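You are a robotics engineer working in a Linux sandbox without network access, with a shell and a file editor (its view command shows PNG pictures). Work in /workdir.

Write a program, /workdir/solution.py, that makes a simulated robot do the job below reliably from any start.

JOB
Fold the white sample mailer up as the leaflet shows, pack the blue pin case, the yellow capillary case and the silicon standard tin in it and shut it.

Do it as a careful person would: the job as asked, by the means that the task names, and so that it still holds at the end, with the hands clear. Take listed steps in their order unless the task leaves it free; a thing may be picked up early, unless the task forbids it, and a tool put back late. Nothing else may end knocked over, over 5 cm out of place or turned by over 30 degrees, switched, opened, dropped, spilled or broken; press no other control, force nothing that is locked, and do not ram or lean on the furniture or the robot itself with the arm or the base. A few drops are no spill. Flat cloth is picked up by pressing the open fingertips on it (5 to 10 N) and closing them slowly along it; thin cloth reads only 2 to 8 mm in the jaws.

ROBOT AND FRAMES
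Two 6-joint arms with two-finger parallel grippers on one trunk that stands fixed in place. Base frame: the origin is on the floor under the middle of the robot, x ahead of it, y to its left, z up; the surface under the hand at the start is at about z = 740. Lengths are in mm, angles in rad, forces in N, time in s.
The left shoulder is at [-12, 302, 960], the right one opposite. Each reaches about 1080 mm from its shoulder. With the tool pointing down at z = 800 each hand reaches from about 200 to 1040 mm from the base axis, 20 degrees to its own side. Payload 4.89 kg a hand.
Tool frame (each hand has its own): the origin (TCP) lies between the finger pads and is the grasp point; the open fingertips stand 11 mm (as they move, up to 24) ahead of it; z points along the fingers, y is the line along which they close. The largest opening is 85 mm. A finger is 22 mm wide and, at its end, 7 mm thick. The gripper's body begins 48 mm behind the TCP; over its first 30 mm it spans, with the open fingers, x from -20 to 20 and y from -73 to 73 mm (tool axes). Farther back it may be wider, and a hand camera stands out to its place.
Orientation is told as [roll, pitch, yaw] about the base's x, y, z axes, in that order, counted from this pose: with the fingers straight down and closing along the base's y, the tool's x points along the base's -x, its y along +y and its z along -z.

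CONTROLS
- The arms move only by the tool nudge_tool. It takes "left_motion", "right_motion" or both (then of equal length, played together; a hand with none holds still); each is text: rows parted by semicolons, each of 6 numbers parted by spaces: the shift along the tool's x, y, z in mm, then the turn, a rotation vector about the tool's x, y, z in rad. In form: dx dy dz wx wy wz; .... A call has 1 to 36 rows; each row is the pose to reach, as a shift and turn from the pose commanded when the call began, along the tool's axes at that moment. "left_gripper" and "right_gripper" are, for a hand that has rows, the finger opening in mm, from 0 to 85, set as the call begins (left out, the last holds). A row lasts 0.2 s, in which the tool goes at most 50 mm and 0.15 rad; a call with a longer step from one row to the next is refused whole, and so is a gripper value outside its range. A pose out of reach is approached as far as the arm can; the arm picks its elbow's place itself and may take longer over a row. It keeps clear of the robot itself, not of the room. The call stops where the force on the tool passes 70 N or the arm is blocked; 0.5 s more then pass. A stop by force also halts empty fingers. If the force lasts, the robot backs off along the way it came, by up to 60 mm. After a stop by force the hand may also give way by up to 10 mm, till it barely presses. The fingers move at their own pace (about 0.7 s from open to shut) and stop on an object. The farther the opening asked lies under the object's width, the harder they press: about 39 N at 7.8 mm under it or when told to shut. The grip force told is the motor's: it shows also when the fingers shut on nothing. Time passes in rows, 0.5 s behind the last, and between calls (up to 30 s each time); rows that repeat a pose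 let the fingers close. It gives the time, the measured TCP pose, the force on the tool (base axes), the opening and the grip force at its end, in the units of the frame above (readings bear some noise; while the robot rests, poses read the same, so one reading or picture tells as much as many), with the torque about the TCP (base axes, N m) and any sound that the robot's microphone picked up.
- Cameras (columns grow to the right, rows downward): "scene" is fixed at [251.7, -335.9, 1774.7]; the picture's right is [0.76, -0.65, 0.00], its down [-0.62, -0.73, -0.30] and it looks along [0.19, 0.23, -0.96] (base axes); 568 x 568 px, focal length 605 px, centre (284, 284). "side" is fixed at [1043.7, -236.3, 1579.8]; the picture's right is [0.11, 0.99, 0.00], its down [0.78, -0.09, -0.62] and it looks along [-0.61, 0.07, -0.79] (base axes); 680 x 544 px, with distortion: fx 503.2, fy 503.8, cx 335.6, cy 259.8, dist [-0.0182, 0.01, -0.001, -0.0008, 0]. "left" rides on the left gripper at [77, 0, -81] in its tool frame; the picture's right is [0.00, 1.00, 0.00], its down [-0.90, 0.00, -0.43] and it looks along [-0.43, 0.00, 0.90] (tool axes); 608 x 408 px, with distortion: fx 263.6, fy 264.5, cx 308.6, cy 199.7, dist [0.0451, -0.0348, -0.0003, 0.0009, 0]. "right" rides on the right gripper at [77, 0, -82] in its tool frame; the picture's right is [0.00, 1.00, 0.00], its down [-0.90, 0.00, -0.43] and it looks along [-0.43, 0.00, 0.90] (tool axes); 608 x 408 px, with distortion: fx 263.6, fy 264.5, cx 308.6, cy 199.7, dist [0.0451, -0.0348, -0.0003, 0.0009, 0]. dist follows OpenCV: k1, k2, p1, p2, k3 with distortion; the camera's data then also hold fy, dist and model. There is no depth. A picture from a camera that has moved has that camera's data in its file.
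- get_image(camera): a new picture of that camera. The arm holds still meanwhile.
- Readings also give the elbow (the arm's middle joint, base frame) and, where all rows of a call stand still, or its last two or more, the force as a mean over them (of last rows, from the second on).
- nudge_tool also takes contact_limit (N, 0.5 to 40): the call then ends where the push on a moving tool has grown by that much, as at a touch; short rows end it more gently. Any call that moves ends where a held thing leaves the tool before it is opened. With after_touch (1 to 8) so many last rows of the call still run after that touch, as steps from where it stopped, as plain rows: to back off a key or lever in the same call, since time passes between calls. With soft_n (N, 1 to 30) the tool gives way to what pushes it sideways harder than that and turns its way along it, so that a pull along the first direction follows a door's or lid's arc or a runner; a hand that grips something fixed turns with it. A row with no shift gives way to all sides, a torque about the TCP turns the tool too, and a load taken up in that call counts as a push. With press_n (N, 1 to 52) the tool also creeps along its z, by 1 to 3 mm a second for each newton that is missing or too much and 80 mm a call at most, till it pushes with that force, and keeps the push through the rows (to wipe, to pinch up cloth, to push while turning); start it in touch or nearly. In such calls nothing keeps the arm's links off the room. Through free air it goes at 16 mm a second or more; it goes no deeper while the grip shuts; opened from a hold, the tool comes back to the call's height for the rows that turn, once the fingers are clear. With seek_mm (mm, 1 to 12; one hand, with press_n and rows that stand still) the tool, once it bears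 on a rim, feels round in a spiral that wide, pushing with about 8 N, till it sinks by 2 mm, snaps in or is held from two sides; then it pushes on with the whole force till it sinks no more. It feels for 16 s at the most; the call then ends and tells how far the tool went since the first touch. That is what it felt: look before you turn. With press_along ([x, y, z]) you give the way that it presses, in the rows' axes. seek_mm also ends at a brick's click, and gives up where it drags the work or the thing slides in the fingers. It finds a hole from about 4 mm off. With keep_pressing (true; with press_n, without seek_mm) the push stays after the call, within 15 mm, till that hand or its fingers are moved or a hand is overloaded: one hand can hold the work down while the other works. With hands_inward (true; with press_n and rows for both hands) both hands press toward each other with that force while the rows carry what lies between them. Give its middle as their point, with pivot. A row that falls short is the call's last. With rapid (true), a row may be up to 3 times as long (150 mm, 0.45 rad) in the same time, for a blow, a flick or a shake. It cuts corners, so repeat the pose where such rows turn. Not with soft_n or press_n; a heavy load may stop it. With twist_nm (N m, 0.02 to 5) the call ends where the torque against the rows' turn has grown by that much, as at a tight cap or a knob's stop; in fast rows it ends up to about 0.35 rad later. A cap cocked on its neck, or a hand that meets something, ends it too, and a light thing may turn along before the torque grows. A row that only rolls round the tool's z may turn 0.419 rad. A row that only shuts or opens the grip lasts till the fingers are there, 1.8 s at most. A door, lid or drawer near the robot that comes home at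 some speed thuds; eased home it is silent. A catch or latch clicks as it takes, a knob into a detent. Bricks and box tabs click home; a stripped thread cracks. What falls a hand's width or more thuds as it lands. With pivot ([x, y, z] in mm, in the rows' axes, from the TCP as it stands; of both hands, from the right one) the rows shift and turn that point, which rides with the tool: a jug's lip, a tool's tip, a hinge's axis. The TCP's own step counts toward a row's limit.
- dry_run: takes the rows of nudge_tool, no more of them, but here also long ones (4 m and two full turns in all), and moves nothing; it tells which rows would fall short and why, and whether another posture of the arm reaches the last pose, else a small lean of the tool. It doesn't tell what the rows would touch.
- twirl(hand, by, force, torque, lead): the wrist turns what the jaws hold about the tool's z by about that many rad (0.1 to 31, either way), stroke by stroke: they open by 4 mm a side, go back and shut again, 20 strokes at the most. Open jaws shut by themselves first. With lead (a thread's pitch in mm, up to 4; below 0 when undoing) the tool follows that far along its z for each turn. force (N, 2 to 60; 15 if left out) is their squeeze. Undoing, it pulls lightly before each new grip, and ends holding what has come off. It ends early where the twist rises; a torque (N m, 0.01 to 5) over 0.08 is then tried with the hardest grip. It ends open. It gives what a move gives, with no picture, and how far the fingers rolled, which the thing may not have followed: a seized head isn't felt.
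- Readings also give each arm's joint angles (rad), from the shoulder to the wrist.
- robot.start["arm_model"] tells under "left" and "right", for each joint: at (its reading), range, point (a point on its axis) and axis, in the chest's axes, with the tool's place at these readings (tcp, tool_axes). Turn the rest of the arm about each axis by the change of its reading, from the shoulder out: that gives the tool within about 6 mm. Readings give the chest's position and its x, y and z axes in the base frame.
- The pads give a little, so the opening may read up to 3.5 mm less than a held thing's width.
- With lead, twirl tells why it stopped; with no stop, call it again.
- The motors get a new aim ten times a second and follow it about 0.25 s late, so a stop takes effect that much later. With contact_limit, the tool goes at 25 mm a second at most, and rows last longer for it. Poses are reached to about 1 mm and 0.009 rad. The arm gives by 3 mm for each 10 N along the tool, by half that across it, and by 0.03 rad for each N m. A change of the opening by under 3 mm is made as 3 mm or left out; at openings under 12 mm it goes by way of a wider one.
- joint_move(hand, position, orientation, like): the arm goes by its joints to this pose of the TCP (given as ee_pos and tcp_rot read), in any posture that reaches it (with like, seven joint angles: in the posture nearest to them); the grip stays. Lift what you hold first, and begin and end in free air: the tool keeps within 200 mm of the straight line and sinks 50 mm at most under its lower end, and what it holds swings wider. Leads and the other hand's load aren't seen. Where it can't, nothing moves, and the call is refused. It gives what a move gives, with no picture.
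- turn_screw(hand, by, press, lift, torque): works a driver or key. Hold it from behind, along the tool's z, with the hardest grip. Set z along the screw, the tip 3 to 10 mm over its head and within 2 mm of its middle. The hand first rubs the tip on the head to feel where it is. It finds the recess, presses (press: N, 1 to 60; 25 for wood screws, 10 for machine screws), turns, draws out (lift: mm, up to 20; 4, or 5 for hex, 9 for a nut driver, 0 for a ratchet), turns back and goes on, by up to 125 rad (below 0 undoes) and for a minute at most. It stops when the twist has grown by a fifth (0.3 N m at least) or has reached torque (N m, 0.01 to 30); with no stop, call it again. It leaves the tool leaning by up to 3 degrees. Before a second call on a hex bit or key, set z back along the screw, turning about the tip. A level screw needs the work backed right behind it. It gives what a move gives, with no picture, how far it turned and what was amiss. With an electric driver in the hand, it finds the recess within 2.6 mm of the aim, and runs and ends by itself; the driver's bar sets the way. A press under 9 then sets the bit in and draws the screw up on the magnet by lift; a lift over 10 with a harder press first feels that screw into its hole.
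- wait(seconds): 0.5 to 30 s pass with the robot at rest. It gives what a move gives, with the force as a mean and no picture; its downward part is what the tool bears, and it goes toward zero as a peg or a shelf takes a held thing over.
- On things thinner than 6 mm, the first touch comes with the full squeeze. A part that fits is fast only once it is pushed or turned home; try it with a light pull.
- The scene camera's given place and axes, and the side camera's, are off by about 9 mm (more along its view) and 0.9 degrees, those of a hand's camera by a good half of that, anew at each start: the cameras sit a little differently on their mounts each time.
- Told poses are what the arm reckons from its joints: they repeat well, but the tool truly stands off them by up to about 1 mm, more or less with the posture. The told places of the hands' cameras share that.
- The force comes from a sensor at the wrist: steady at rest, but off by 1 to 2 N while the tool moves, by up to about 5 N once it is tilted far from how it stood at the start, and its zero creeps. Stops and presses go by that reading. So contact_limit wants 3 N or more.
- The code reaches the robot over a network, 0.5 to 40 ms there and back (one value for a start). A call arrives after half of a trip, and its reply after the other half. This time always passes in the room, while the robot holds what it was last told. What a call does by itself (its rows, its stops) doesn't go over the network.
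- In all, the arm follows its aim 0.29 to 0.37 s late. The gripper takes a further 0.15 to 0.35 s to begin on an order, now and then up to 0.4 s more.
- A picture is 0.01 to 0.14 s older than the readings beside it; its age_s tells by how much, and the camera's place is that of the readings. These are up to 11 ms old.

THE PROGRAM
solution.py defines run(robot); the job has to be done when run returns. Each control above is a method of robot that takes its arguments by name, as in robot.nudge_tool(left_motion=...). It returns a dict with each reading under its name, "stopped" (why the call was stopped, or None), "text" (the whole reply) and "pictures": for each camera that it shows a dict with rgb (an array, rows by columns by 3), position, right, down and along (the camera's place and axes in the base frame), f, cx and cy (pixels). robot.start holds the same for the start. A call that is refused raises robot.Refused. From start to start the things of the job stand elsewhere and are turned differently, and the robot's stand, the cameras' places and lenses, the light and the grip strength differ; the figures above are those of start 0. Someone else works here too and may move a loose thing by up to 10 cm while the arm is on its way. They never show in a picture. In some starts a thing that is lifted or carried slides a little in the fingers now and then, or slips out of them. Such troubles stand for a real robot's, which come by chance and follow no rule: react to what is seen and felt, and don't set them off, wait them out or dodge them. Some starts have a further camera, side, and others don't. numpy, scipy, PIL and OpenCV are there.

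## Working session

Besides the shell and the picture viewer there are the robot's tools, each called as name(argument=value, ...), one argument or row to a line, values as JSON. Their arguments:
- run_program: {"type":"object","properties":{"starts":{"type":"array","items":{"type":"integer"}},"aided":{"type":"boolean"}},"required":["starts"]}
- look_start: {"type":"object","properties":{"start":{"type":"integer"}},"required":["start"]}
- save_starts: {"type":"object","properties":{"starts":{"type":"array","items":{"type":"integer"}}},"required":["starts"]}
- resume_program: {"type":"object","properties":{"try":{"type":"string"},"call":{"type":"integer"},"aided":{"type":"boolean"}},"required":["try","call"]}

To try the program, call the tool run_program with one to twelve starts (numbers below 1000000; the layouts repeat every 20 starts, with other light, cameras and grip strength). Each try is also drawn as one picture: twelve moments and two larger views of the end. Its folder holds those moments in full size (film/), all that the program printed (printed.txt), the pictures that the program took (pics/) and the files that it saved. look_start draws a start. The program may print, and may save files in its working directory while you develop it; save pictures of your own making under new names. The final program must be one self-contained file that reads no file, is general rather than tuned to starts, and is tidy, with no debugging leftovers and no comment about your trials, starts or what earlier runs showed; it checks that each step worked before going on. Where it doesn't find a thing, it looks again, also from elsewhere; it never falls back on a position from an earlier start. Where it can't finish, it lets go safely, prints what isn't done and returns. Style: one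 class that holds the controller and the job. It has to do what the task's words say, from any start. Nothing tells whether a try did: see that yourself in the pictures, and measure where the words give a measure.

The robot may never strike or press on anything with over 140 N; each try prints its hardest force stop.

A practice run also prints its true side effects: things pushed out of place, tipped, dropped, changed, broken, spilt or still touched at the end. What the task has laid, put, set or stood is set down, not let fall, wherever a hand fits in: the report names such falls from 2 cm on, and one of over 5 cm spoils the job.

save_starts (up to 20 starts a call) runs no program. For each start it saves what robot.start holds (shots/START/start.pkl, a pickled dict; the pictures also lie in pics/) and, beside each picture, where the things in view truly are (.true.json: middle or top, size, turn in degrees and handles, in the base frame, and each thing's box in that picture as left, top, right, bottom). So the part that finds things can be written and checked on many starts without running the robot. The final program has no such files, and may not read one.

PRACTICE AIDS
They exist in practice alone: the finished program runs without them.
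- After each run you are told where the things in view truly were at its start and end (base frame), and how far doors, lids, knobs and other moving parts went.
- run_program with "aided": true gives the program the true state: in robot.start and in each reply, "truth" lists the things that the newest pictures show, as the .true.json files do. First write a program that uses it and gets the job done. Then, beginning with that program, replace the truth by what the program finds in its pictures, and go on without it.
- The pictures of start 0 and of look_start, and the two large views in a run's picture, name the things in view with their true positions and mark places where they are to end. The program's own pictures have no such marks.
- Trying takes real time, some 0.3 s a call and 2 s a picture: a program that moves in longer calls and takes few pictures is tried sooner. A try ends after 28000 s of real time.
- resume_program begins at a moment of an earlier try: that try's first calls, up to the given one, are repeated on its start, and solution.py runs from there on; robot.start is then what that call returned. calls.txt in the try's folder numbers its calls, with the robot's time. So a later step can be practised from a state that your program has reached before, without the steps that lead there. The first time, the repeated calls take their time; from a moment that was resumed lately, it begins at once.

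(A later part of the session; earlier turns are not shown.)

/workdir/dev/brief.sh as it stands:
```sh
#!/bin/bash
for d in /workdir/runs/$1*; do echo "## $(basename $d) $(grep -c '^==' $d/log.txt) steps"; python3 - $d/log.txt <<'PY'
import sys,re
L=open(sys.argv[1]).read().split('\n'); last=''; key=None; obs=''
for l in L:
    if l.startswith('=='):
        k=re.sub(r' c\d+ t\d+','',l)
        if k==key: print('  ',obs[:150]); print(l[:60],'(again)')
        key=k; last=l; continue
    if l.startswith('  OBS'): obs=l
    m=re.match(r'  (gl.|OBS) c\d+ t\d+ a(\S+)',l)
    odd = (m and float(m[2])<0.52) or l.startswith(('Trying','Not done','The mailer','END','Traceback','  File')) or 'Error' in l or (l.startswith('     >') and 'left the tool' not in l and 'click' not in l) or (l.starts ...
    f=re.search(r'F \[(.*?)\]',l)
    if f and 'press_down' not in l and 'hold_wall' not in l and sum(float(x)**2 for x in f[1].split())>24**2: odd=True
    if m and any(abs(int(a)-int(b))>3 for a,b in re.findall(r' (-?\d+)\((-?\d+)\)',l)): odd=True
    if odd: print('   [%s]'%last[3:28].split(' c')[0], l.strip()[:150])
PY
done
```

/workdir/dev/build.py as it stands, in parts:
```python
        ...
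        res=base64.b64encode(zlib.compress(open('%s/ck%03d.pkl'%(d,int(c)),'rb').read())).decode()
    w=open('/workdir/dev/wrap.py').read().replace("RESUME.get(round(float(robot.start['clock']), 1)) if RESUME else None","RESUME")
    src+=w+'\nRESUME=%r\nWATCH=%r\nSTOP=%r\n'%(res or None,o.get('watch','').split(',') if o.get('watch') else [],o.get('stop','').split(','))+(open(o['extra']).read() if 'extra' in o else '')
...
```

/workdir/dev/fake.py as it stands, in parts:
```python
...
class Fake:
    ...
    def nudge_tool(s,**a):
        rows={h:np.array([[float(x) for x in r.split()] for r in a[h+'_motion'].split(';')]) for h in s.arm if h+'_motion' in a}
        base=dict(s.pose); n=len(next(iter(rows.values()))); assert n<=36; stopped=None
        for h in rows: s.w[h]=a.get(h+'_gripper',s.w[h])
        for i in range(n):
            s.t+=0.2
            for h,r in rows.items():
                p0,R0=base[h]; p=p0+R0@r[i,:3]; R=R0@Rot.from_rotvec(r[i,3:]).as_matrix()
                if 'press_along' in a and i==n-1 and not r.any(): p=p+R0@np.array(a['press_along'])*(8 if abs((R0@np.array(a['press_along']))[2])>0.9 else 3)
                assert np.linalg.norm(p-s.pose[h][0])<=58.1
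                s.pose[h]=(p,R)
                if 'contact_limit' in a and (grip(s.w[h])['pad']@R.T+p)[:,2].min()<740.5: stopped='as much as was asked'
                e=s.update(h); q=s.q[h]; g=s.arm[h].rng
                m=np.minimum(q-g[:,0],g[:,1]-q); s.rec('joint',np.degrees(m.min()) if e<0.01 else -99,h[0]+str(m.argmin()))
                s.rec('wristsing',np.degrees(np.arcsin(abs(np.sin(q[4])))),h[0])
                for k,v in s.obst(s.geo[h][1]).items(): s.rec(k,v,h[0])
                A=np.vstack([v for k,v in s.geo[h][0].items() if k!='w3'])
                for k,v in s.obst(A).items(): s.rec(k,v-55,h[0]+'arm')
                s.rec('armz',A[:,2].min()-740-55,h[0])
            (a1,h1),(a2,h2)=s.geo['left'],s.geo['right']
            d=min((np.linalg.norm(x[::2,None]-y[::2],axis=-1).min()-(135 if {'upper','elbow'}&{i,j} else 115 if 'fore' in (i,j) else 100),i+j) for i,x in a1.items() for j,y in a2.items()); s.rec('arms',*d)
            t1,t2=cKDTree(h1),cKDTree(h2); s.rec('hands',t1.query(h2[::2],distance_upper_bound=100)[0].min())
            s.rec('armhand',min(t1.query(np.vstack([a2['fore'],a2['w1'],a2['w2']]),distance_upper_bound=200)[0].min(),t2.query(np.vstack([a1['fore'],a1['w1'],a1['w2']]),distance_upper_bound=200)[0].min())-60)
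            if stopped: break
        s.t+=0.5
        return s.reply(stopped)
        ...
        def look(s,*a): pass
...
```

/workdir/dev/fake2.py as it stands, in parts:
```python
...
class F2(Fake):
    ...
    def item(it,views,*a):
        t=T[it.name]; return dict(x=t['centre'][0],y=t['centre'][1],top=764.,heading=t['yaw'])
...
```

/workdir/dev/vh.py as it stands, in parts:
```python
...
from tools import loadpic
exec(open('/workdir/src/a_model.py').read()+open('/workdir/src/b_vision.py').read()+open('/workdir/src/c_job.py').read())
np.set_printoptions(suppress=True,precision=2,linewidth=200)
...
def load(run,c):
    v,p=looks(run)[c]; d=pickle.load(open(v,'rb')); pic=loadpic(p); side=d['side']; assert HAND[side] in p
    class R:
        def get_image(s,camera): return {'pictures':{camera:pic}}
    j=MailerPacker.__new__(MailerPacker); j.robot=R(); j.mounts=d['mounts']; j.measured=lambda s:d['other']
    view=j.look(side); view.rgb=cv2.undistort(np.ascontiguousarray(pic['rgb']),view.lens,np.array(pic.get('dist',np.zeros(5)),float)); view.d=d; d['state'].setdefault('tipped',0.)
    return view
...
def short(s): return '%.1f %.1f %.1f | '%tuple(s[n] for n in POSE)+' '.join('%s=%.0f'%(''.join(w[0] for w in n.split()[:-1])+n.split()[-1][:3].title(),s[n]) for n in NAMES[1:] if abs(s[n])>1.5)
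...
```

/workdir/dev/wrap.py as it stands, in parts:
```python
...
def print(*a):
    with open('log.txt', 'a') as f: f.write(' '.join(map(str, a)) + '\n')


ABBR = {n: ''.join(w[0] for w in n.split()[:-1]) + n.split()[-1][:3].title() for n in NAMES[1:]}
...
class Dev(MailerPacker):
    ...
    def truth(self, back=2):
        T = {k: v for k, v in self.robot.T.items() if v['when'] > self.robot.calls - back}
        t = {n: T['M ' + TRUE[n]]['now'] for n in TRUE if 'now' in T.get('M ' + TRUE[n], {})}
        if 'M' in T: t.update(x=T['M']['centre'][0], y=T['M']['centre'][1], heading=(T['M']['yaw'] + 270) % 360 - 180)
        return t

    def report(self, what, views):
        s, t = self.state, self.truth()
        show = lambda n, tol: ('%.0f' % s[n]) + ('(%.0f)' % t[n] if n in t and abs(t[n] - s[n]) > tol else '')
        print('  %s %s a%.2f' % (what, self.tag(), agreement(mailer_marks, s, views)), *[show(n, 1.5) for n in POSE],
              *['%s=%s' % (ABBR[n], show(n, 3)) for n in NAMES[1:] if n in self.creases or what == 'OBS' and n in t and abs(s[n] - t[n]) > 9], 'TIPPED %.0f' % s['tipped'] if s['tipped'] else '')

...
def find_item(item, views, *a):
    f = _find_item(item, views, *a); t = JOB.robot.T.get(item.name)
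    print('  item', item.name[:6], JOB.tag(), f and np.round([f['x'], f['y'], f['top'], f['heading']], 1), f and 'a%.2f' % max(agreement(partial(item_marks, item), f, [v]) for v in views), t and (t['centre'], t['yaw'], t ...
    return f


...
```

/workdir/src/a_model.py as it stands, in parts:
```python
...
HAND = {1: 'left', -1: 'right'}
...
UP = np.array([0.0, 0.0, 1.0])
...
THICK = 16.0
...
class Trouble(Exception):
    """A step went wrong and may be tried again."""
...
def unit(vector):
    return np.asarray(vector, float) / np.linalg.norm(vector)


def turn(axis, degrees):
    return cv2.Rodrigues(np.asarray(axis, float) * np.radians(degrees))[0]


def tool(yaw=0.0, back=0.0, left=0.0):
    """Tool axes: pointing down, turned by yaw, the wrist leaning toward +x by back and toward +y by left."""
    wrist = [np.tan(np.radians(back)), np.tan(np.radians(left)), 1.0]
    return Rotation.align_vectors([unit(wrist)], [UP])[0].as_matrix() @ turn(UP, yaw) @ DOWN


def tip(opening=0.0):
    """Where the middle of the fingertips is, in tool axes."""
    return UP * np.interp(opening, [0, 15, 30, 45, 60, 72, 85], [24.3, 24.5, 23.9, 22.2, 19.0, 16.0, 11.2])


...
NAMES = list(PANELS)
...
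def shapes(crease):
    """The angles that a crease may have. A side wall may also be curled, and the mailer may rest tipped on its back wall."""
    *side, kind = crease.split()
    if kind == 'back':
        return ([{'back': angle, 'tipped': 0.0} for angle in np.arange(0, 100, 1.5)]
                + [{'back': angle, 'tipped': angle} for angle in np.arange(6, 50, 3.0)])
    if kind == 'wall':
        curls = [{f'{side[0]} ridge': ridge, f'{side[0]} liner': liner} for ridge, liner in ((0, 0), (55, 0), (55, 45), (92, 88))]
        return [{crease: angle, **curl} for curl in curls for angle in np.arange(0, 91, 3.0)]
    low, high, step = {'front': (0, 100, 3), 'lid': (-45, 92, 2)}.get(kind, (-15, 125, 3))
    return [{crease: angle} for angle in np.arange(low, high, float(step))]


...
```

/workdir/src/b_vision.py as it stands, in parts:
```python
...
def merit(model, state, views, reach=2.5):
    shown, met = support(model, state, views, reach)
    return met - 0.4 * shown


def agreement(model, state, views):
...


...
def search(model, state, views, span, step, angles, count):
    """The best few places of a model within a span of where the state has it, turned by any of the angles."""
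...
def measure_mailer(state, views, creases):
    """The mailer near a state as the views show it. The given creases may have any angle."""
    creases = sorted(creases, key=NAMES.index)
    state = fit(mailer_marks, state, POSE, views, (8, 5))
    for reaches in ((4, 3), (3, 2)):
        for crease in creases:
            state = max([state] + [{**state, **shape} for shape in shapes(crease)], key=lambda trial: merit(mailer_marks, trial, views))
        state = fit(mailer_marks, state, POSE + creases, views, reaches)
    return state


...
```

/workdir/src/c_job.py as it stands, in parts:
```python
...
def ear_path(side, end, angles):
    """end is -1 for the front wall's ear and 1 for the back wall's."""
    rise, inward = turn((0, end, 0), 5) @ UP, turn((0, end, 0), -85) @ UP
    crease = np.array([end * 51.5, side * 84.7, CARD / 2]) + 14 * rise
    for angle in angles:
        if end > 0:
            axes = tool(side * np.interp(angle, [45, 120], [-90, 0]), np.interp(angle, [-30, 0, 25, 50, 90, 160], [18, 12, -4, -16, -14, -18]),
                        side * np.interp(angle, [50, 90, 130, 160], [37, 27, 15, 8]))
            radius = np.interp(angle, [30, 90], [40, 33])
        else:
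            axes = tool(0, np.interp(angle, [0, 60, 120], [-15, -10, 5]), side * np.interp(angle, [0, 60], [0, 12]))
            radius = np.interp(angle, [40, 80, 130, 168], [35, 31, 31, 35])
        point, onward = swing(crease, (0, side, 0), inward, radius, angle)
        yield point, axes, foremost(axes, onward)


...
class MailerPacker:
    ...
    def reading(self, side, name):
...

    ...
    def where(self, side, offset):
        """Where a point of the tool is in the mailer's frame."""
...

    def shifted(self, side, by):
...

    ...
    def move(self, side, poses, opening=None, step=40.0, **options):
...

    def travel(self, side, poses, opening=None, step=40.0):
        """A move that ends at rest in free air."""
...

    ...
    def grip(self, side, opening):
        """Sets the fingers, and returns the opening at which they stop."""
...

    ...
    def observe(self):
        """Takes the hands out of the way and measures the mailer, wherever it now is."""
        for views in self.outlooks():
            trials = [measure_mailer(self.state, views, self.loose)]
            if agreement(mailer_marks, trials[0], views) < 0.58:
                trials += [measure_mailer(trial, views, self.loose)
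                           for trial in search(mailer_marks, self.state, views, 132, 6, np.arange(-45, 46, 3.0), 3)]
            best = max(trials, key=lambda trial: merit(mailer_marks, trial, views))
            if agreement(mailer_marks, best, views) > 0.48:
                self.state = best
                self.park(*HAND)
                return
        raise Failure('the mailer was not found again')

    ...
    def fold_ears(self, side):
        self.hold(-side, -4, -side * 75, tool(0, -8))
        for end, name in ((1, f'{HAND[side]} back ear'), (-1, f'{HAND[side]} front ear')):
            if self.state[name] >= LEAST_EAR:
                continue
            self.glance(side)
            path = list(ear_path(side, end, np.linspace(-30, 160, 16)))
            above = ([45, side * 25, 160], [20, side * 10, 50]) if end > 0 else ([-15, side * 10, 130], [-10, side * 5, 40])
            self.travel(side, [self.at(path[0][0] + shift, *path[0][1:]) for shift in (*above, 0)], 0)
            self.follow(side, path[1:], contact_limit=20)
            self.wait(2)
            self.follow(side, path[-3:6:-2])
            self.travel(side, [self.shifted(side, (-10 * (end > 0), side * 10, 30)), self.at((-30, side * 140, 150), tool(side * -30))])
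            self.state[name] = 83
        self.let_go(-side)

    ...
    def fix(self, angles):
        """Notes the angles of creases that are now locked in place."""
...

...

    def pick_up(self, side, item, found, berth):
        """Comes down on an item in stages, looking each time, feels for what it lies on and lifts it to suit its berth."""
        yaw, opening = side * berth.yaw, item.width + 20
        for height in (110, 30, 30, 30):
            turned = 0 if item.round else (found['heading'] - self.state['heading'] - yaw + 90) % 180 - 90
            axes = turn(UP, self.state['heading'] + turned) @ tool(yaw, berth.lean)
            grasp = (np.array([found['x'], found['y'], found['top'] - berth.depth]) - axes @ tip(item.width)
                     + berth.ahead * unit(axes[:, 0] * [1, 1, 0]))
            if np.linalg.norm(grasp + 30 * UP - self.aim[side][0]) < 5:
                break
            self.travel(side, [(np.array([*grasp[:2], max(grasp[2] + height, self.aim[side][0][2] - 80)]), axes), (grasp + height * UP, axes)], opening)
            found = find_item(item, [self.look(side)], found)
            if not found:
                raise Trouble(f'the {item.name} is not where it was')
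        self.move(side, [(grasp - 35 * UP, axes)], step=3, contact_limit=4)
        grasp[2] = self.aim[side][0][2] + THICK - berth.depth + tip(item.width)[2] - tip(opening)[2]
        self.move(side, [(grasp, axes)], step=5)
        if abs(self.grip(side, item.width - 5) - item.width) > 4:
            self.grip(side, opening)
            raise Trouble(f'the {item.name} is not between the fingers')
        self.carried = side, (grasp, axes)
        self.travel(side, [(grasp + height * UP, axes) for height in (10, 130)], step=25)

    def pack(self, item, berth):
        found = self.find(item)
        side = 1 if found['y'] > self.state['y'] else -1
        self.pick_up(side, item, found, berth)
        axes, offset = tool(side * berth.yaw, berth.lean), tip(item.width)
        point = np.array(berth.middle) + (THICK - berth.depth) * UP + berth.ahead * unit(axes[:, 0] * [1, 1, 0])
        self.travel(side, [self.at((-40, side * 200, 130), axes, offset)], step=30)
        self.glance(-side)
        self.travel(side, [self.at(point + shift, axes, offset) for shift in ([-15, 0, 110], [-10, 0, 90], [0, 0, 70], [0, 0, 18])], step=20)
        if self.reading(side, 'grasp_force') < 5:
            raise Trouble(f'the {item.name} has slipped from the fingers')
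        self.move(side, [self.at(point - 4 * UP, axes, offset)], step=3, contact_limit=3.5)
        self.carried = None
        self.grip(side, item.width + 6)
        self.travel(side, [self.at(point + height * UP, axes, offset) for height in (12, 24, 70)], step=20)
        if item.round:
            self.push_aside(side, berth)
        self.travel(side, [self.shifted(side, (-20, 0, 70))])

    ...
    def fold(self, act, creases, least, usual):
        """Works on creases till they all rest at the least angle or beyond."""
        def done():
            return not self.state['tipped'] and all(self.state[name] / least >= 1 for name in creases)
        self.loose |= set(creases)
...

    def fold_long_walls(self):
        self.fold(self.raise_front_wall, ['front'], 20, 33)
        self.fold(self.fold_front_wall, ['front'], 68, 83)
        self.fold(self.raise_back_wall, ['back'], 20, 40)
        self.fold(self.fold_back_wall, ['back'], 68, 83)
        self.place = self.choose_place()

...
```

```bash
cd /workdir; python3 - <<'EOF'
def cut(a,b,new):
    global s
    i=s.index(a); j=s.index(b,i); s=s[:i]+new+s[j:]
p='/workdir/src/c_job.py'; s=open(p).read()
cut("    def pick_up(self","    def pack(self",'''    def take(self, side, item, place, axes, depth):
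        """Lowers the open fingers till they feel what an item lies on, and grips it. False if something is in the way."""
        opening = item.width + 20
        self.move(side, [(place - 35 * UP, axes)], step=3, contact_limit=4)
        level = self.aim[side][0][2] + THICK - depth + tip(item.width)[2] - tip(opening)[2]
        if level > place[2] + 9:
            return False
        self.move(side, [(np.array([*place[:2], level]), axes)], step=5)
        if abs(self.grip(side, item.width - 5) - item.width) > 4:
            self.grip(side, opening)
            raise Trouble(f'the {item.name} is not between the fingers')
        return True

    def draw_clear(self, side, item, place, axes, berth):
        """Takes a case by whichever end the hand can get at and moves it that way, clear of what stands beside it."""
        along = unit(axes[:, 0] * [1, 1, 0])
        for end in (-28, 28):
            aside = place + (end - berth.ahead) * along
            self.travel(side, [(point + 150 * UP, axes) for point in (place, aside)])
            if self.take(side, item, aside, axes, berth.depth):
                held = self.aim[side][0]
                self.move(side, [(held + shift, axes) for shift in (4 * UP, 4 * UP + end * along, end * along)], step=5)
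                self.grip(side, item.width + 20)
                return

    def pick_up(self, side, item, found, berth):
        """Comes down on an item in stages, looking each time, and lifts it in a grip that suits its berth."""
        def grasp():
            turned = 0 if item.round else (found['heading'] - self.state['heading'] - side * berth.yaw + 90) % 180 - 90
            axes = tool(self.state['heading'] + turned + side * berth.yaw) @ turn((0, 1, 0), berth.lean)
            middle = np.array([found['x'], found['y'], found['top'] - berth.depth])
            return middle - axes @ tip(item.width) + berth.ahead * unit(axes[:, 0] * [1, 1, 0]), axes
        place, axes = grasp()
        self.travel(side, [(place + height * UP, axes) for height in (220, 150)], item.width + 20)
        for _ in range(4):
            found = find_item(item, [self.look(side)], found)
            if not found:
                raise Trouble(f'the {item.name} is not where it was')
            place, axes = grasp()
            above = place + 35 * UP
            if np.linalg.norm(above - self.aim[side][0]) < 5 or self.move(side, [(above, axes)] * 2, step=5, contact_limit=6):
                break
        if not self.take(side, item, place, axes, berth.depth):
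            if not item.round:
                self.draw_clear(side, item, place, axes, berth)
            raise Trouble(f'something was in the way to the {item.name}')
        self.carried = side, self.aim[side]
        self.travel(side, [self.shifted(side, height * UP) for height in (10, 160)], step=25)

''')
open(p,'w').write(s)
EOF
python3 - <<'EOF'
exec(open('/workdir/src/a_model.py').read())
print(np.abs(tool(20)@turn((0,1,0),-10)-turn(UP,20)@tool(0,-10)).max())
EOF
sed -i "s/if 'contact_limit' in a and (grip(s.w\[h\])\['pad'\]@R.T+p)\[:,2\].min()<740.5/if 'contact_limit' in a and (grip(s.w[h])['pad']@R.T+p)[:,2].min()<(748 if s.stage.startswith('pack') and s.w[h]>49 else 740.5)/" dev/fake.py
python3 dev/fake2.py 2>&1 | cut -d' ' -f1,4- | sed 's/front_wall hands 3 @[0-9]*//' | grep -E '@|Try|Not' | cut -c1-300; python3 dev/build.py dev
```

```text
1.1102230246251565e-16
4(388 t=595 slide[440   0   0]  | pack blue joint 6 r2@438
8(379 t=596 slide[440   0   0]  | pack yell joint 9 r2@474
11(372 t=597 slide[440   0   0] pack blue joint 6 r2@439
13(406 t=602 slide[440 -10   0] back_wall laundry  4 l@113
15(376 t=600 slide[440  20   0] pack blue stand 5 r@442
19(366 t=596 slide[440  70   0] raise_front_wall arms 11 upperw3@11 | front_wall arms 11 upperw3@45 |  | pack blue joint 10 r2@440
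built 1346
```

run_program(
  starts=[2,11,15,19],
  aided=true,
)

```text
start 2: the program ran to its end; ended at 484 s after 205 calls; force stops 0; side effects: none; picture: runs/048_start2/film.png
truly, at the start (base frame, mm): white sample mailer middle [476.0, -45.0, 741.0], turned -74.0 degrees; blue pin case middle [587.0, -496.0, 756.0], turned -137.0 degrees; white sample mailer inside top [480.0, -44.0, 743.0], turned -74.0 degrees; yellow capillary case middle [532.0, -437.0, 756.0], turned -137.0 degrees; silicon standard tin middle [564.0, 226.0, 756.0], turned 144.0 degrees; dispatch board middle [556.0, -463.0, 744.0], turned -137.0 degrees; white sample mailer left lid wing middle [610.0, 99.0, 741.0], turned to 0.0 degrees (shut 90.0, open 0.0); white sample mailer lid middle [639.0, 1.0, 741.0], turned to -0.0 degrees (shut 90.0, open 0.0); white sample mailer tuck flap middle [716.0, 23.0, 741.0], turned to -0.0 degrees (shut 90.0, open 0.0); white sample mailer left back ear middle [527.0, 82.0, 741.0], turned to 0.0 degrees (shut 90.0, open 0.0); standards board middle [570.0, 234.0, 744.0], turned 144.0 degrees; white sample mailer back wall middle [558.0, -22.0, 741.0], turned to -0.0 degrees (shut 90.0, open 0.0); white sample mailer right inner wall middle [529.0, -234.0, 741.0], turned to -0.0 degrees (shut 90.0, open 0.0); white sample mailer right lid wing middle [666.0, -97.0, 741.0], turned to 0.0 degrees (shut 90.0, open 0.0); white sample mailer left outer wall middle [442.0, 73.0, 741.0], turned to -0.0 degrees (shut 90.0, open 0.0); white sample mailer left wall top middle [432.0, 109.0, 741.0], turned to -0.0 degrees (shut 90.0, open 0.0)
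truly, at the end (base frame, mm): white sample mailer middle [446.0, 26.0, 742.0], turned -89.0 degrees; blue pin case middle [587.0, -496.0, 756.0], turned -137.0 degrees; white sample mailer inside top [450.0, 26.0, 743.0], turned -89.0 degrees; yellow capillary case middle [532.0, -437.0, 756.0], turned -137.0 degrees; silicon standard tin middle [564.0, 226.0, 756.0], turned 144.0 degrees; white sample mailer left lid wing middle [529.0, 130.0, 854.0], turned to 0.9 degrees (shut 90.0, open 0.0); white sample mailer right lid wing middle [534.0, -74.0, 854.0], turned to 1.3 degrees (shut 90.0, open 0.0); white sample mailer tuck flap middle [556.0, 29.0, 931.0], turned to 0.0 degrees (shut 90.0, open 0.0); white sample mailer right front ear middle [410.0, -76.0, 776.0], turned to 45.1 degrees (shut 90.0, open 0.0); white sample mailer left front ear middle [387.0, 132.0, 774.0], turned to -4.2 degrees (shut 90.0, open 0.0); white sample mailer left inner wall middle [441.0, 222.0, 742.0], turned to 0.3 degrees (shut 90.0, open 0.0); white sample mailer right inner wall middle [451.0, -170.0, 742.0], turned to -0.0 degrees (shut 90.0, open 0.0); white sample mailer right back ear middle [488.0, -60.0, 779.0], turned to 85.2 degrees (shut 90.0, open 0.0); white sample mailer left back ear middle [505.0, 135.0, 772.0], turned to -3.4 degrees (shut 90.0, open 0.0); white sample mailer left wall top middle [442.0, 186.0, 742.0], turned to 0.1 degrees (shut 90.0, open 0.0); white sample mailer right wall top middle [450.0, -134.0, 742.0], turned to 0.1 degrees (shut 90.0, open 0.0)
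truly, parts that move: white sample mailer left lid wing turns from 90 (shut) to 0 (open) degrees: 0 at the start, 0 to 0.9 on the way, 0.9 at the end; white sample mailer lid turns from 90 (shut) to 0 (open) degrees: -0 at the start, -0 to 1.2 on the way, 0 at the end; white sample mailer tuck flap turns from 90 (shut) to 0 (open) degrees: -0 at the start, -0 to -0 on the way, 0 at the end; white sample mailer left back ear turns from 90 (shut) to 0 (open) degrees: 0 at the start, -15.6 to 1.4 on the way, -3.4 at the end; white sample mailer back wall turns from 90 (shut) to 0 (open) degrees: -0 at the start, -0 to 143.4 on the way, 72.7 at the end; white sample mailer right inner wall turns from 90 (shut) to 0 (open) degrees: -0 at the start, -0 to -0 on the way, -0 at the end; white sample mailer right lid wing turns from 90 (shut) to 0 (open) degrees: 0 at the start, 0 to 1.4 on the way, 1.3 at the end; white sample mailer left outer wall turns from 90 (shut) to 0 (open) degrees: -0 at the start, -0.1 to 2 on the way, 0 at the end

start 11: the program ran to its end; ended at 521 s after 215 calls; force stops 0; side effects: none; picture: runs/048_start11/film.png
truly, at the start (base frame, mm): white sample mailer middle [372.0, 21.0, 741.0], turned -86.0 degrees; blue pin case middle [336.0, -324.0, 756.0], turned 82.0 degrees; white sample mailer inside top [376.0, 21.0, 743.0], turned -86.0 degrees; yellow capillary case middle [415.0, -335.0, 756.0], turned 82.0 degrees; silicon standard tin middle [487.0, 356.0, 756.0], turned 18.0 degrees; lint-free cloth middle [616.0, -548.0, 851.0], its own corners [[711.0, -612.0, 851.0], [681.0, -458.0, 852.0], [526.0, -486.0, 853.0], [557.0, -640.0, 851.0]], 100% lying open; sponge middle [810.0, -550.0, 866.0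]; white sample mailer left lid wing middle [533.0, 136.0, 741.0], turned to 0.0 degrees (shut 90.0, open 0.0); white sample mailer left back ear middle [448.0, 135.0, 741.0], turned to 0.0 degrees (shut 90.0, open 0.0); dispatch board middle [380.0, -330.0, 744.0], turned 82.0 degrees; mailer leaflet middle [773.0, -106.0, 873.0], turned -90.0 degrees; white sample mailer lid middle [541.0, 34.0, 741.0], turned to -0.0 degrees (shut 90.0, open 0.0); white sample mailer tuck flap middle [621.0, 41.0, 741.0], turned to -0.0 degrees (shut 90.0, open 0.0); white sample mailer back wall middle [458.0, 28.0, 741.0], turned to -0.0 degrees (shut 90.0, open 0.0); white sample mailer left outer wall middle [363.0, 143.0, 741.0], turned to -0.0 degrees (shut 90.0, open 0.0); white sample mailer left wall top middle [360.0, 180.0, 741.0], turned to -0.0 degrees (shut 90.0, open 0.0)
truly, at the end (base frame, mm): white sample mailer middle [458.0, 35.0, 741.0], turned -89.0 degrees; blue pin case middle [336.0, -324.0, 756.0], turned 82.0 degrees; white sample mailer inside top [462.0, 35.0, 743.0], turned -89.0 degrees; yellow capillary case middle [415.0, -335.0, 756.0], turned 82.0 degrees; silicon standard tin middle [487.0, 356.0, 756.0], turned 18.0 degrees; white sample mailer left lid wing middle [542.0, 139.0, 854.0], turned to 0.0 degrees (shut 90.0, open 0.0); white sample mailer right lid wing middle [546.0, -65.0, 854.0], turned to 1.3 degrees (shut 90.0, open 0.0); white sample mailer tuck flap middle [568.0, 37.0, 931.0], turned to 0.1 degrees (shut 90.0, open 0.0); white sample mailer right front ear middle [422.0, -66.0, 775.0], turned to 47.8 degrees (shut 90.0, open 0.0); white sample mailer left front ear middle [399.0, 142.0, 774.0], turned to -6.0 degrees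 (shut 90.0, open 0.0); white sample mailer left inner wall middle [454.0, 231.0, 742.0], turned to 0.3 degrees (shut 90.0, open 0.0); white sample mailer right inner wall middle [462.0, -161.0, 742.0], turned to 0.0 degrees (shut 90.0, open 0.0); white sample mailer right back ear middle [499.0, -51.0, 779.0], turned to 85.4 degrees (shut 90.0, open 0.0); white sample mailer left back ear middle [518.0, 144.0, 772.0], turned to -3.9 degrees (shut 90.0, open 0.0); white sample mailer left wall top middle [455.0, 195.0, 742.0], turned to 0.2 degrees (shut 90.0, open 0.0); white sample mailer right wall top middle [461.0, -125.0, 742.0], turned to 0.1 degrees (shut 90.0, open 0.0)
truly, parts that move: white sample mailer left lid wing turns from 90 (shut) to 0 (open) degrees: 0 at the start, 0 to 0 on the way, 0 at the end; white sample mailer left back ear turns from 90 (shut) to 0 (open) degrees: 0 at the start, -15.8 to 0 on the way, -3.9 at the end; white sample mailer lid turns from 90 (shut) to 0 (open) degrees: -0 at the start, -0 to 1.2 on the way, 0 at the end; white sample mailer tuck flap turns from 90 (shut) to 0 (open) degrees: -0 at the start, -0 to 0.1 on the way, 0.1 at the end; white sample mailer back wall turns from 90 (shut) to 0 (open) degrees: -0 at the start, -0 to 143.4 on the way, 72.7 at the end; white sample mailer left outer wall turns from 90 (shut) to 0 (open) degrees: -0 at the start, -0 to 0.4 on the way, 0 at the end; white sample mailer left wall top turns from 90 (shut) to 0 (open) degrees: -0 at the start, -0.4 to 0.2 on the way, 0.2 at the end; white sample mailer left inner wall turns from 90 (shut) to 0 (open) degrees: -0 at the start, -0 to 0.5 on the way, 0.3 at the end

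start 15: the program ran to its end; ended at 585 s after 234 calls; force stops 0; side effects: none; picture: runs/048_start15/film.png
truly, at the start (base frame, mm): white sample mailer middle [376.0, 8.0, 741.0], turned -58.0 degrees; blue pin case middle [597.0, -270.0, 756.0], turned -81.0 degrees; white sample mailer inside top [379.0, 11.0, 743.0], turned -58.0 degrees; yellow capillary case middle [518.0, -283.0, 756.0], turned -81.0 degrees; silicon standard tin middle [418.0, 382.0, 756.0], turned 109.0 degrees; blue lab t-shirt middle [777.0, 388.0, 788.0], its own corners (two of the hem, then the upper outer ends) [[769.0, 482.0, 748.0], [797.0, 378.0, 746.0], [648.0, 468.0, 756.0], [837.0, 458.0, 745.0]], the middle of its top edge [745.0, 277.0, 748.0], 12% lying open; dispatch board middle [553.0, -277.0, 744.0], turned -81.0 degrees; laundry basket middle [755.0, 380.0, 785.0], turned 180.0 degrees; white sample mailer right inner wall middle [479.0, -158.0, 741.0], turned to -0.0 degrees (shut 90.0, open 0.0); white sample mailer tuck flap middle [588.0, 140.0, 741.0], turned to -0.0 degrees (shut 90.0, open 0.0); white sample mailer right wall top middle [460.0, -127.0, 741.0], turned to -0.0 degrees (shut 90.0, open 0.0); white sample mailer right outer wall middle [440.0, -96.0, 741.0], turned to -0.0 degrees (shut 90.0, open 0.0); white sample mailer left lid wing middle [466.0, 184.0, 741.0], turned to 0.0 degrees (shut 90.0, open 0.0); lint-free cloth middle [616.0, -548.0, 851.0], its own corners [[711.0, -612.0, 851.0], [681.0, -458.0, 852.0], [526.0, -486.0, 853.0], [557.0, -640.0, 851.0]], 100% lying open; white sample mailer right front ear middle [361.0, -127.0, 741.0], turned to -0.0 degrees (shut 90.0, open 0.0); white sample mailer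 lid middle [520.0, 98.0, 741.0], turned to -0.0 degrees (shut 90.0, open 0.0)
truly, at the end (base frame, mm): white sample mailer middle [446.0, 38.0, 741.0], turned -90.0 degrees; blue pin case middle [597.0, -270.0, 756.0], turned -81.0 degrees; white sample mailer inside top [450.0, 38.0, 743.0], turned -90.0 degrees; yellow capillary case middle [518.0, -283.0, 756.0], turned -81.0 degrees; silicon standard tin middle [418.0, 382.0, 756.0], turned 109.0 degrees; white sample mailer left lid wing middle [535.0, 140.0, 853.0], turned to 1.3 degrees (shut 90.0, open 0.0); white sample mailer right lid wing middle [535.0, -64.0, 853.0], turned to 0.0 degrees (shut 90.0, open 0.0); white sample mailer tuck flap middle [562.0, 38.0, 929.0], turned to 0.0 degrees (shut 90.0, open 0.0); white sample mailer left front ear middle [388.0, 145.0, 774.0], turned to -8.1 degrees (shut 90.0, open 0.0); white sample mailer right front ear middle [409.0, -61.0, 775.0], turned to 51.7 degrees (shut 90.0, open 0.0); white sample mailer left inner wall middle [446.0, 234.0, 742.0], turned to -0.0 degrees (shut 90.0, open 0.0); white sample mailer right inner wall middle [446.0, -159.0, 742.0], turned to 0.3 degrees (shut 90.0, open 0.0); white sample mailer right back ear middle [486.0, -50.0, 780.0], turned to 84.2 degrees (shut 90.0, open 0.0); white sample mailer left back ear middle [508.0, 145.0, 772.0], turned to -1.0 degrees (shut 90.0, open 0.0); white sample mailer left wall top middle [446.0, 198.0, 742.0], turned to 0.1 degrees (shut 90.0, open 0.0); white sample mailer right wall top middle [446.0, -122.0, 742.0], turned to -0.1 degrees (shut 90.0, open 0.0)
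truly, parts that move: white sample mailer right inner wall turns from 90 (shut) to 0 (open) degrees: -0 at the start, -0 to 0.5 on the way, 0.3 at the end; white sample mailer tuck flap turns from 90 (shut) to 0 (open) degrees: -0 at the start, -0 to -0 on the way, 0 at the end; white sample mailer right wall top turns from 90 (shut) to 0 (open) degrees: -0 at the start, -0.4 to -0 on the way, -0.1 at the end; white sample mailer right outer wall turns from 90 (shut) to 0 (open) degrees: -0 at the start, -0.2 to 0.1 on the way, 0 at the end; white sample mailer left lid wing turns from 90 (shut) to 0 (open) degrees: 0 at the start, 0 to 1.4 on the way, 1.3 at the end; white sample mailer right front ear turns from 90 (shut) to 0 (open) degrees: -0 at the start, -20.7 to 92.9 on the way, 51.7 at the end; white sample mailer lid turns from 90 (shut) to 0 (open) degrees: -0 at the start, -0.1 to 1.1 on the way, -0.1 at the end; white sample mailer left back ear turns from 90 (shut) to 0 (open) degrees: 0 at the start, -12.4 to 2.4 on the way, -1 at the end

start 19: the program ran to its end; ended at 434 s after 160 calls; force stops 0; side effects: none; picture: runs/048_start19/film.png
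truly, at the start (base frame, mm): white sample mailer middle [366.0, 82.0, 741.0], turned -117.0 degrees; blue pin case middle [350.0, -300.0, 756.0], turned 143.0 degrees; white sample mailer inside top [369.0, 80.0, 743.0], turned -117.0 degrees; yellow capillary case middle [399.0, -236.0, 756.0], turned 143.0 degrees; silicon standard tin middle [508.0, 352.0, 756.0], turned 157.0 degrees; lint-free cloth middle [616.0, -498.0, 851.0], its own corners [[711.0, -562.0, 851.0], [681.0, -408.0, 852.0], [526.0, -436.0, 853.0], [557.0, -590.0, 851.0]], 100% lying open; white sample mailer left inner wall middle [453.0, 257.0, 741.0], turned to -0.0 degrees (shut 90.0, open 0.0); white sample mailer left wall top middle [437.0, 225.0, 741.0], turned to -0.0 degrees (shut 90.0, open 0.0); standards board middle [512.0, 362.0, 744.0], turned 157.0 degrees; white sample mailer left back ear middle [489.0, 141.0, 741.0], turned to 0.0 degrees (shut 90.0, open 0.0); white sample mailer left outer wall middle [420.0, 191.0, 741.0], turned to -0.0 degrees (shut 90.0, open 0.0); white sample mailer left lid wing middle [562.0, 97.0, 741.0], turned to 0.0 degrees (shut 90.0, open 0.0); dispatch board middle [377.0, -264.0, 744.0], turned 143.0 degrees; mailer leaflet middle [774.0, 71.0, 873.0], turned -87.0 degrees; white sample mailer left front ear middle [338.0, 216.0, 741.0], turned to -0.0 degrees (shut 90.0, open 0.0); white sample mailer right lid wing middle [471.0, -85.0, 741.0], turned to 0.0 degrees (shut 90.0, open 0.0)
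truly, at the end (base frame, mm): white sample mailer middle [548.0, 76.0, 741.0], turned -71.0 degrees; blue pin case middle [350.0, -300.0, 756.0], turned 143.0 degrees; white sample mailer inside top [552.0, 77.0, 743.0], turned -71.0 degrees; yellow capillary case middle [399.0, -236.0, 756.0], turned 143.0 degrees; silicon standard tin middle [509.0, 354.0, 756.0], turned 157.0 degrees; white sample mailer left lid wing middle [598.0, 201.0, 853.0], turned to 0.0 degrees (shut 90.0, open 0.0); white sample mailer left front ear middle [460.0, 159.0, 774.0], turned to 0.2 degrees (shut 90.0, open 0.0); white sample mailer left inner wall middle [483.0, 261.0, 742.0], turned to -0.1 degrees (shut 90.0, open 0.0); white sample mailer tuck flap middle [655.0, 114.0, 930.0], turned to 0.1 degrees (shut 90.0, open 0.0); white sample mailer right front ear middle [544.0, -31.0, 776.0], turned to 47.6 degrees (shut 90.0, open 0.0); standards board middle [513.0, 363.0, 744.0], turned 157.0 degrees; white sample mailer left wall top middle [495.0, 227.0, 742.0], turned to 0.1 degrees (shut 90.0, open 0.0); white sample mailer left back ear middle [572.0, 198.0, 772.0], turned to -3.0 degrees (shut 90.0, open 0.0); dispatch board middle [377.0, -264.0, 744.0], turned 143.0 degrees; white sample mailer left outer wall middle [507.0, 192.0, 742.0], turned to 0.4 degrees (shut 90.0, open 0.0); white sample mailer right lid wing middle [664.0, 9.0, 853.0], turned to 1.3 degrees (shut 90.0, open 0.0)
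truly, parts that move: white sample mailer left inner wall turns from 90 (shut) to 0 (open) degrees: -0 at the start, -0.8 to 0.5 on the way, -0.1 at the end; white sample mailer left wall top turns from 90 (shut) to 0 (open) degrees: -0 at the start, -1 to 0.3 on the way, 0.1 at the end; white sample mailer left back ear turns from 90 (shut) to 0 (open) degrees: 0 at the start, -17.2 to 0 on the way, -3 at the end; white sample mailer left outer wall turns from 90 (shut) to 0 (open) degrees: -0 at the start, -0.2 to 0.6 on the way, 0.4 at the end; white sample mailer left lid wing turns from 90 (shut) to 0 (open) degrees: 0 at the start, 0 to 0 on the way, 0 at the end; white sample mailer left front ear turns from 90 (shut) to 0 (open) degrees: -0 at the start, -16.4 to 0.2 on the way, 0.2 at the end; white sample mailer right lid wing turns from 90 (shut) to 0 (open) degrees: 0 at the start, 0 to 1.4 on the way, 1.3 at the end; white sample mailer front wall turns from 90 (shut) to 0 (open) degrees: 0 at the start, 0 to 142.4 on the way, 83.1 at the end
```

```bash
cd /workdir; dev/brief.sh 048 | cut -c1-190 | uniq | head -70
```

```text
## 048_start11 14 steps
   [fold_ears -1] Trying again: the flap has caught on something.
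     OBS c120 t275 a0.71 450 15 1 Fro=84 Bac=74 rbEar=86 rfEar=42 
== fold_ears -1 c120 t275 (again)
   [fold_ears -1] Trying again: the flap has caught on something.
     OBS c202 t486 a0.71 447 13 1 Fro=85 Bac=73 rbEar=86 rfEar=47 
== fold_ears -1 c202 t486 (again)
   [fold_ears -1] Trying again: the flap has caught on something.
   [fold_ears -1] Not done (it did not work in six attempts): fold the ears in; lock the side walls; pack the tin and the two cases; fold the lid's wings and tuck; shut
   [fold_ears -1] END c215 t521
## 048_start15 15 steps
   [raise_front_wall] Trying again: the front wall's edge slipped off the fingertip.
     OBS c41 t80 a0.84 380 9 32 Fro=4 
== raise_front_wall c41 t80 (again)
   [fold_ears -1] Trying again: the flap has caught on something.
     OBS c139 t322 a0.72 450 38(40) 1 Fro=85 Bac=72 rbEar=85 rfEar=41 
== fold_ears -1 c139 t322 (again)
   [fold_ears -1] Trying again: the flap has caught on something.
     OBS c198 t482 a0.70 450 39(41) -0 Fro=85 Bac=72 rbEar=85 rfEar=47 
== fold_ears -1 c198 t482 (again)
   [fold_ears -1] Trying again: the flap has caught on something.
   [fold_ears -1] Not done (it did not work in six attempts): fold the ears in; lock the side walls; pack the tin and the two cases; fold the lid's wings and tuck; shut
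   [fold_ears -1] END c234 t585
## 048_start19 9 steps
   [fold_ears -1] Trying again: the flap has caught on something.
     OBS c119 t274 a0.73 470(472) 79 4 Fro=82 Bac=76 rbEar=84 rfEar=44 
== fold_ears -1 c119 t274 (again)
   [fold_ears -1] Trying again: the flap has caught on something.
   [fold_ears -1] OBS c135 t330 a0.60 463(481) 82 2 Fro=13(81) Bac=24 rbEar=84 rfEar=19(48)
     OBS c135 t330 a0.60 463(481) 82 2 Fro=13(81) Bac=24 rbEar=84 rfEar=19(48) 
== fold_ears -1 c135 t330 (again)
   [fold_ears -1] gll c137 t332 a0.26 463(481) 82 2
   [fold_ears -1] Trying again: the mailer is not where it was.
   [fold_ears -1] OBS c141 t337 a0.55 463(481) 81(83) 2 Fro=81 Bac=46 rbEar=75(84) rfEar=48 TIPPED 48
     OBS c141 t337 a0.55 463(481) 81(83) 2 Fro=81 Bac=46 rbEar=75(84) rfEar=48 TIPPED 48
== fold_ears -1 c141 t337 (again)
   [fold_ears -1] gll c143 t354 a0.42 463(481) 80(83) 2 TIPPED 48
   [fold_ears -1] glr c146 t358 a0.15 463(548) 80(76) 2(19) TIPPED 48
   [fold_ears -1] Trying again: the mailer is not where it was.
   [fold_ears -1] OBS c159 t418 a0.12 463(548) 80(76) 2(19) Fro=81 Bac=46 rbEar=75(84) rfEar=48 TIPPED 48
   [fold_ears -1] Not done (the mailer was not found again): fold the ears in; lock the side walls; pack the tin and the two cases; fold the lid's wings and tuck; shut 
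   [fold_ears -1] END c160 t434
## 048_start2 13 steps
   [fold_ears -1] Trying again: the flap has caught on something.
     OBS c120 t268 a0.67 437(439) 19 1 Fro=84 Bac=75 rbEar=85 rfEar=43 
== fold_ears -1 c120 t268 (again)
   [fold_ears -1] Trying again: the flap has caught on something.
     OBS c156 t359 a0.66 434(436) 12 2 Fro=84 Bac=74 rbEar=85 rfEar=42 
== fold_ears -1 c156 t359 (again)
   [fold_ears -1] Trying again: the flap has caught on something.
     OBS c192 t450 a0.69 435(437) 14 1 Fro=84 Bac=73 rbEar=86 rfEar=46 
== fold_ears -1 c192 t450 (again)
   [fold_ears -1] Trying again: the flap has caught on something.
   [fold_ears -1] Not done (it did not work in six attempts): fold the ears in; lock the side walls; pack the tin and the two cases; fold the lid's wings and tuck; shut
   [fold_ears -1] END c205 t484
```

```bash
cd /workdir; python3 - <<'EOF'
def rep(a,b,n=1):
    global s
    assert s.count(a)>=1,a
    s=s.replace(a,b)
p='/workdir/src/c_job.py'; s=open(p).read()
rep('''    """end is -1 for the front wall's ear and 1 for the back wall's."""
    rise, inward = turn((0, end, 0), 5) @ UP, turn((0, end, 0), -85) @ UP
''','''    """end is -1 for the front wall's ear and 1 for the back wall's. The path rises, to carry the ear over the base's slot."""
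    slant = 7 if end > 0 else 14
    rise, inward = turn((0, end, 0), slant) @ UP, turn((0, end, 0), slant - 90) @ UP
''')
rep("contact_limit=20)","contact_limit=12)")
rep("return not self.state['tipped'] and all(","return self.state['tipped'] < 4 and all(")
rep('''        self.fold(self.raise_back_wall, ['back'], 20, 40)
''','''        self.loose.add('tipped')
        self.fold(self.raise_back_wall, ['back'], 20, 40)
        self.fix({'tipped': 0.0})
''')
rep('''            trials = [measure_mailer(self.state, views, self.loose)]
            if agreement(mailer_marks, trials[0], views) < 0.58:
''','''            starts = [self.state] + search(mailer_marks, self.state, views, 39, 3, np.arange(-9, 10, 3.0), 1)
            trials = [measure_mailer(start, views, self.loose) for start in starts]
            if max(agreement(mailer_marks, trial, views) for trial in trials) < 0.62:
''')
open(p,'w').write(s)
p='/workdir/src/a_model.py'; s=open(p).read()
rep('''    if kind == 'back':
        return ([{'back': angle, 'tipped': 0.0} for angle in np.arange(0, 100, 1.5)]
                + [{'back': angle, 'tipped': angle} for angle in np.arange(6, 50, 3.0)])
''','''    if kind == 'back':
        return [{'back': angle, 'tipped': 0.0} for angle in np.arange(0, 100, 1.5)]
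    if kind == 'tipped':
        return [{'back': angle, 'tipped': angle} for angle in np.arange(6, 50, 3.0)]
''')
open(p,'w').write(s)
p='/workdir/src/b_vision.py'; s=open(p).read()
rep("creases = sorted(creases, key=NAMES.index)","creases = [name for name in state if name in creases]")
open(p,'w').write(s)
p='/workdir/dev/wrap.py'; s=open(p).read()
rep("if s['tipped'] else ''","if s['tipped'] > 2 else ''")
open(p,'w').write(s)
EOF
cat > /tmp/t.py <<'EOF'
exec(open('/workdir/dev/vh.py').read())
V=[load('048_start19',k) for k in (134,135)]; s0=V[0].d['state']; print(short(s0), list(s0)[:5])
t=time.time(); S=[s0]+search(mailer_marks,s0,V,39,3,np.arange(-9,10,3.),1); print(time.time()-t)
for st in S:
    s=measure_mailer(st,V,V[0].d['loose']); print(short(s),agreement(mailer_marks,s,V),merit(mailer_marks,s,V),time.time()-t)
EOF
python3 /tmp/t.py; grep -E "^== (fold_ears|raise_back)|Fro=.*Bac=[34]" runs/048_start11/log.txt | head -4 | cut -c1-120
cat > /tmp/x.py <<'EOF'
_f = Dev.follow
def follow(self, side, path, **o):
    path = list(path)
    if 'contact_limit' not in o: return _f(self, side, path, **o)
    for k in range(0, len(path), 2):
        try: _f(self, side, path[k:k+2], **o)
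        finally:
            self.robot.get_image(camera='scene'); t = self.truth(1)
            print('   row', k, np.round(self.reading(side, 'ft_force')), np.round(self.where(side, tip())), ' '.join('%s=%.0f' % (ABBR.get(k, k), v) for k, v in t.items() if k in ('front', 'back') or 'ear' in k and HAND[side] in k))
Dev.follow = follow
EOF
c=$(grep -m1 "^== fold_ears" runs/048_start11/log.txt | sed 's/.* c\([0-9]*\) .*/\1/'); echo $c; python3 dev/build.py dev ck=048_start11:$c stop=set_long_walls extra=/tmp/x.py
```

```text
== raise_back_wall c60 t114
  OBS c76 t154 a0.75 369 21 4 Fro=84 Bac=38 
== fold_ears -1 c101 t215
== fold_ears -1 c120 t275
101
built 1361Traceback (most recent call last):
  File "/tmp/t.py", line 2, in <module>
    V=[load('048_start19',k) for k in (134,135)]; s0=V[0].d['state']; print(short(s0), list(s0)[:5])
       ~~~~^^^^^^^^^^^^^^^^^
  File "<string>", line 11, in load
KeyError: 135
```

resume_program(
  try="048_start11",
  call=101,
  aided=true,
)

```text
start 11: the program ran to its end; ended at 334 s after 100 calls; force stops 0; side effects: none; picture: runs/049_start11/film.png
truly, at the start (base frame, mm): white sample mailer middle [372.0, 21.0, 741.0], turned -86.0 degrees; blue pin case middle [336.0, -324.0, 756.0], turned 82.0 degrees; white sample mailer inside top [376.0, 21.0, 743.0], turned -86.0 degrees; yellow capillary case middle [415.0, -335.0, 756.0], turned 82.0 degrees; silicon standard tin middle [487.0, 356.0, 756.0], turned 18.0 degrees; lint-free cloth middle [616.0, -548.0, 851.0], its own corners [[711.0, -612.0, 851.0], [681.0, -458.0, 852.0], [526.0, -486.0, 853.0], [557.0, -640.0, 851.0]], 100% lying open; sponge middle [810.0, -550.0, 866.0]; white sample mailer left lid wing middle [533.0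, 136.0, 741.0], turned to 0.0 degrees (shut 90.0, open 0.0); white sample mailer left back ear middle [448.0, 135.0, 741.0], turned to 0.0 degrees (shut 90.0, open 0.0); dispatch board middle [380.0, -330.0, 744.0], turned 82.0 degrees; mailer leaflet middle [773.0, -106.0, 873.0], turned -90.0 degrees; white sample mailer lid middle [541.0, 34.0, 741.0], turned to -0.0 degrees (shut 90.0, open 0.0); white sample mailer tuck flap middle [621.0, 41.0, 741.0], turned to -0.0 degrees (shut 90.0, open 0.0); white sample mailer back wall middle [458.0, 28.0, 741.0], turned to -0.0 degrees (shut 90.0, open 0.0); white sample mailer left outer wall middle [363.0, 143.0, 741.0], turned to -0.0 degrees (shut 90.0, open 0.0); white sample mailer left wall top middle [360.0, 180.0, 741.0], turned to -0.0 degrees (shut 90.0, open 0.0)
truly, at the end (base frame, mm): white sample mailer middle [439.0, -3.0, 741.0], turned -91.0 degrees; blue pin case middle [336.0, -324.0, 756.0], turned 82.0 degrees; white sample mailer inside top [443.0, -3.0, 743.0], turned -91.0 degrees; yellow capillary case middle [415.0, -335.0, 756.0], turned 82.0 degrees; silicon standard tin middle [487.0, 356.0, 756.0], turned 18.0 degrees; white sample mailer right lid wing middle [520.0, -107.0, 855.0], turned to 1.4 degrees (shut 90.0, open 0.0); white sample mailer left lid wing middle [525.0, 97.0, 854.0], turned to 0.0 degrees (shut 90.0, open 0.0); white sample mailer tuck flap middle [544.0, -5.0, 932.0], turned to 0.1 degrees (shut 90.0, open 0.0); white sample mailer right front ear middle [404.0, -88.0, 776.0], turned to 88.8 degrees (shut 90.0, open 0.0); white sample mailer left front ear middle [408.0, 81.0, 776.0], turned to 94.0 degrees (shut 90.0, open 0.0); white sample mailer left inner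 wall middle [443.0, 193.0, 742.0], turned to 0.4 degrees (shut 90.0, open 0.0); white sample mailer right inner wall middle [434.0, -199.0, 742.0], turned to 0.0 degrees (shut 90.0, open 0.0); white sample mailer right back ear middle [476.0, -91.0, 779.0], turned to 85.4 degrees (shut 90.0, open 0.0); white sample mailer left back ear middle [479.0, 82.0, 779.0], turned to 87.0 degrees (shut 90.0, open 0.0); white sample mailer right wall top middle [435.0, -163.0, 742.0], turned to 0.1 degrees (shut 90.0, open 0.0); white sample mailer left wall top middle [442.0, 157.0, 742.0], turned to 0.2 degrees (shut 90.0, open 0.0)
truly, parts that move: white sample mailer left lid wing turns from 90 (shut) to 0 (open) degrees: 0 at the start, 0 to 0 on the way, 0 at the end; white sample mailer left back ear turns from 90 (shut) to 0 (open) degrees: 0 at the start, -15.8 to 155.7 on the way, 87 at the end; white sample mailer lid turns from 90 (shut) to 0 (open) degrees: -0 at the start, -0 to 1.2 on the way, 0.5 at the end; white sample mailer tuck flap turns from 90 (shut) to 0 (open) degrees: -0 at the start, -0 to 0.1 on the way, 0.1 at the end; white sample mailer back wall turns from 90 (shut) to 0 (open) degrees: -0 at the start, -0 to 143.4 on the way, 73.8 at the end; white sample mailer left outer wall turns from 90 (shut) to 0 (open) degrees: -0 at the start, -0 to 0.4 on the way, -0 at the end; white sample mailer left wall top turns from 90 (shut) to 0 (open) degrees: -0 at the start, -0.4 to 0.2 on the way, 0.2 at the end; white sample mailer left inner wall turns from 90 (shut) to 0 (open) degrees: -0 at the start, -0 to 0.5 on the way, 0.4 at the end
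```

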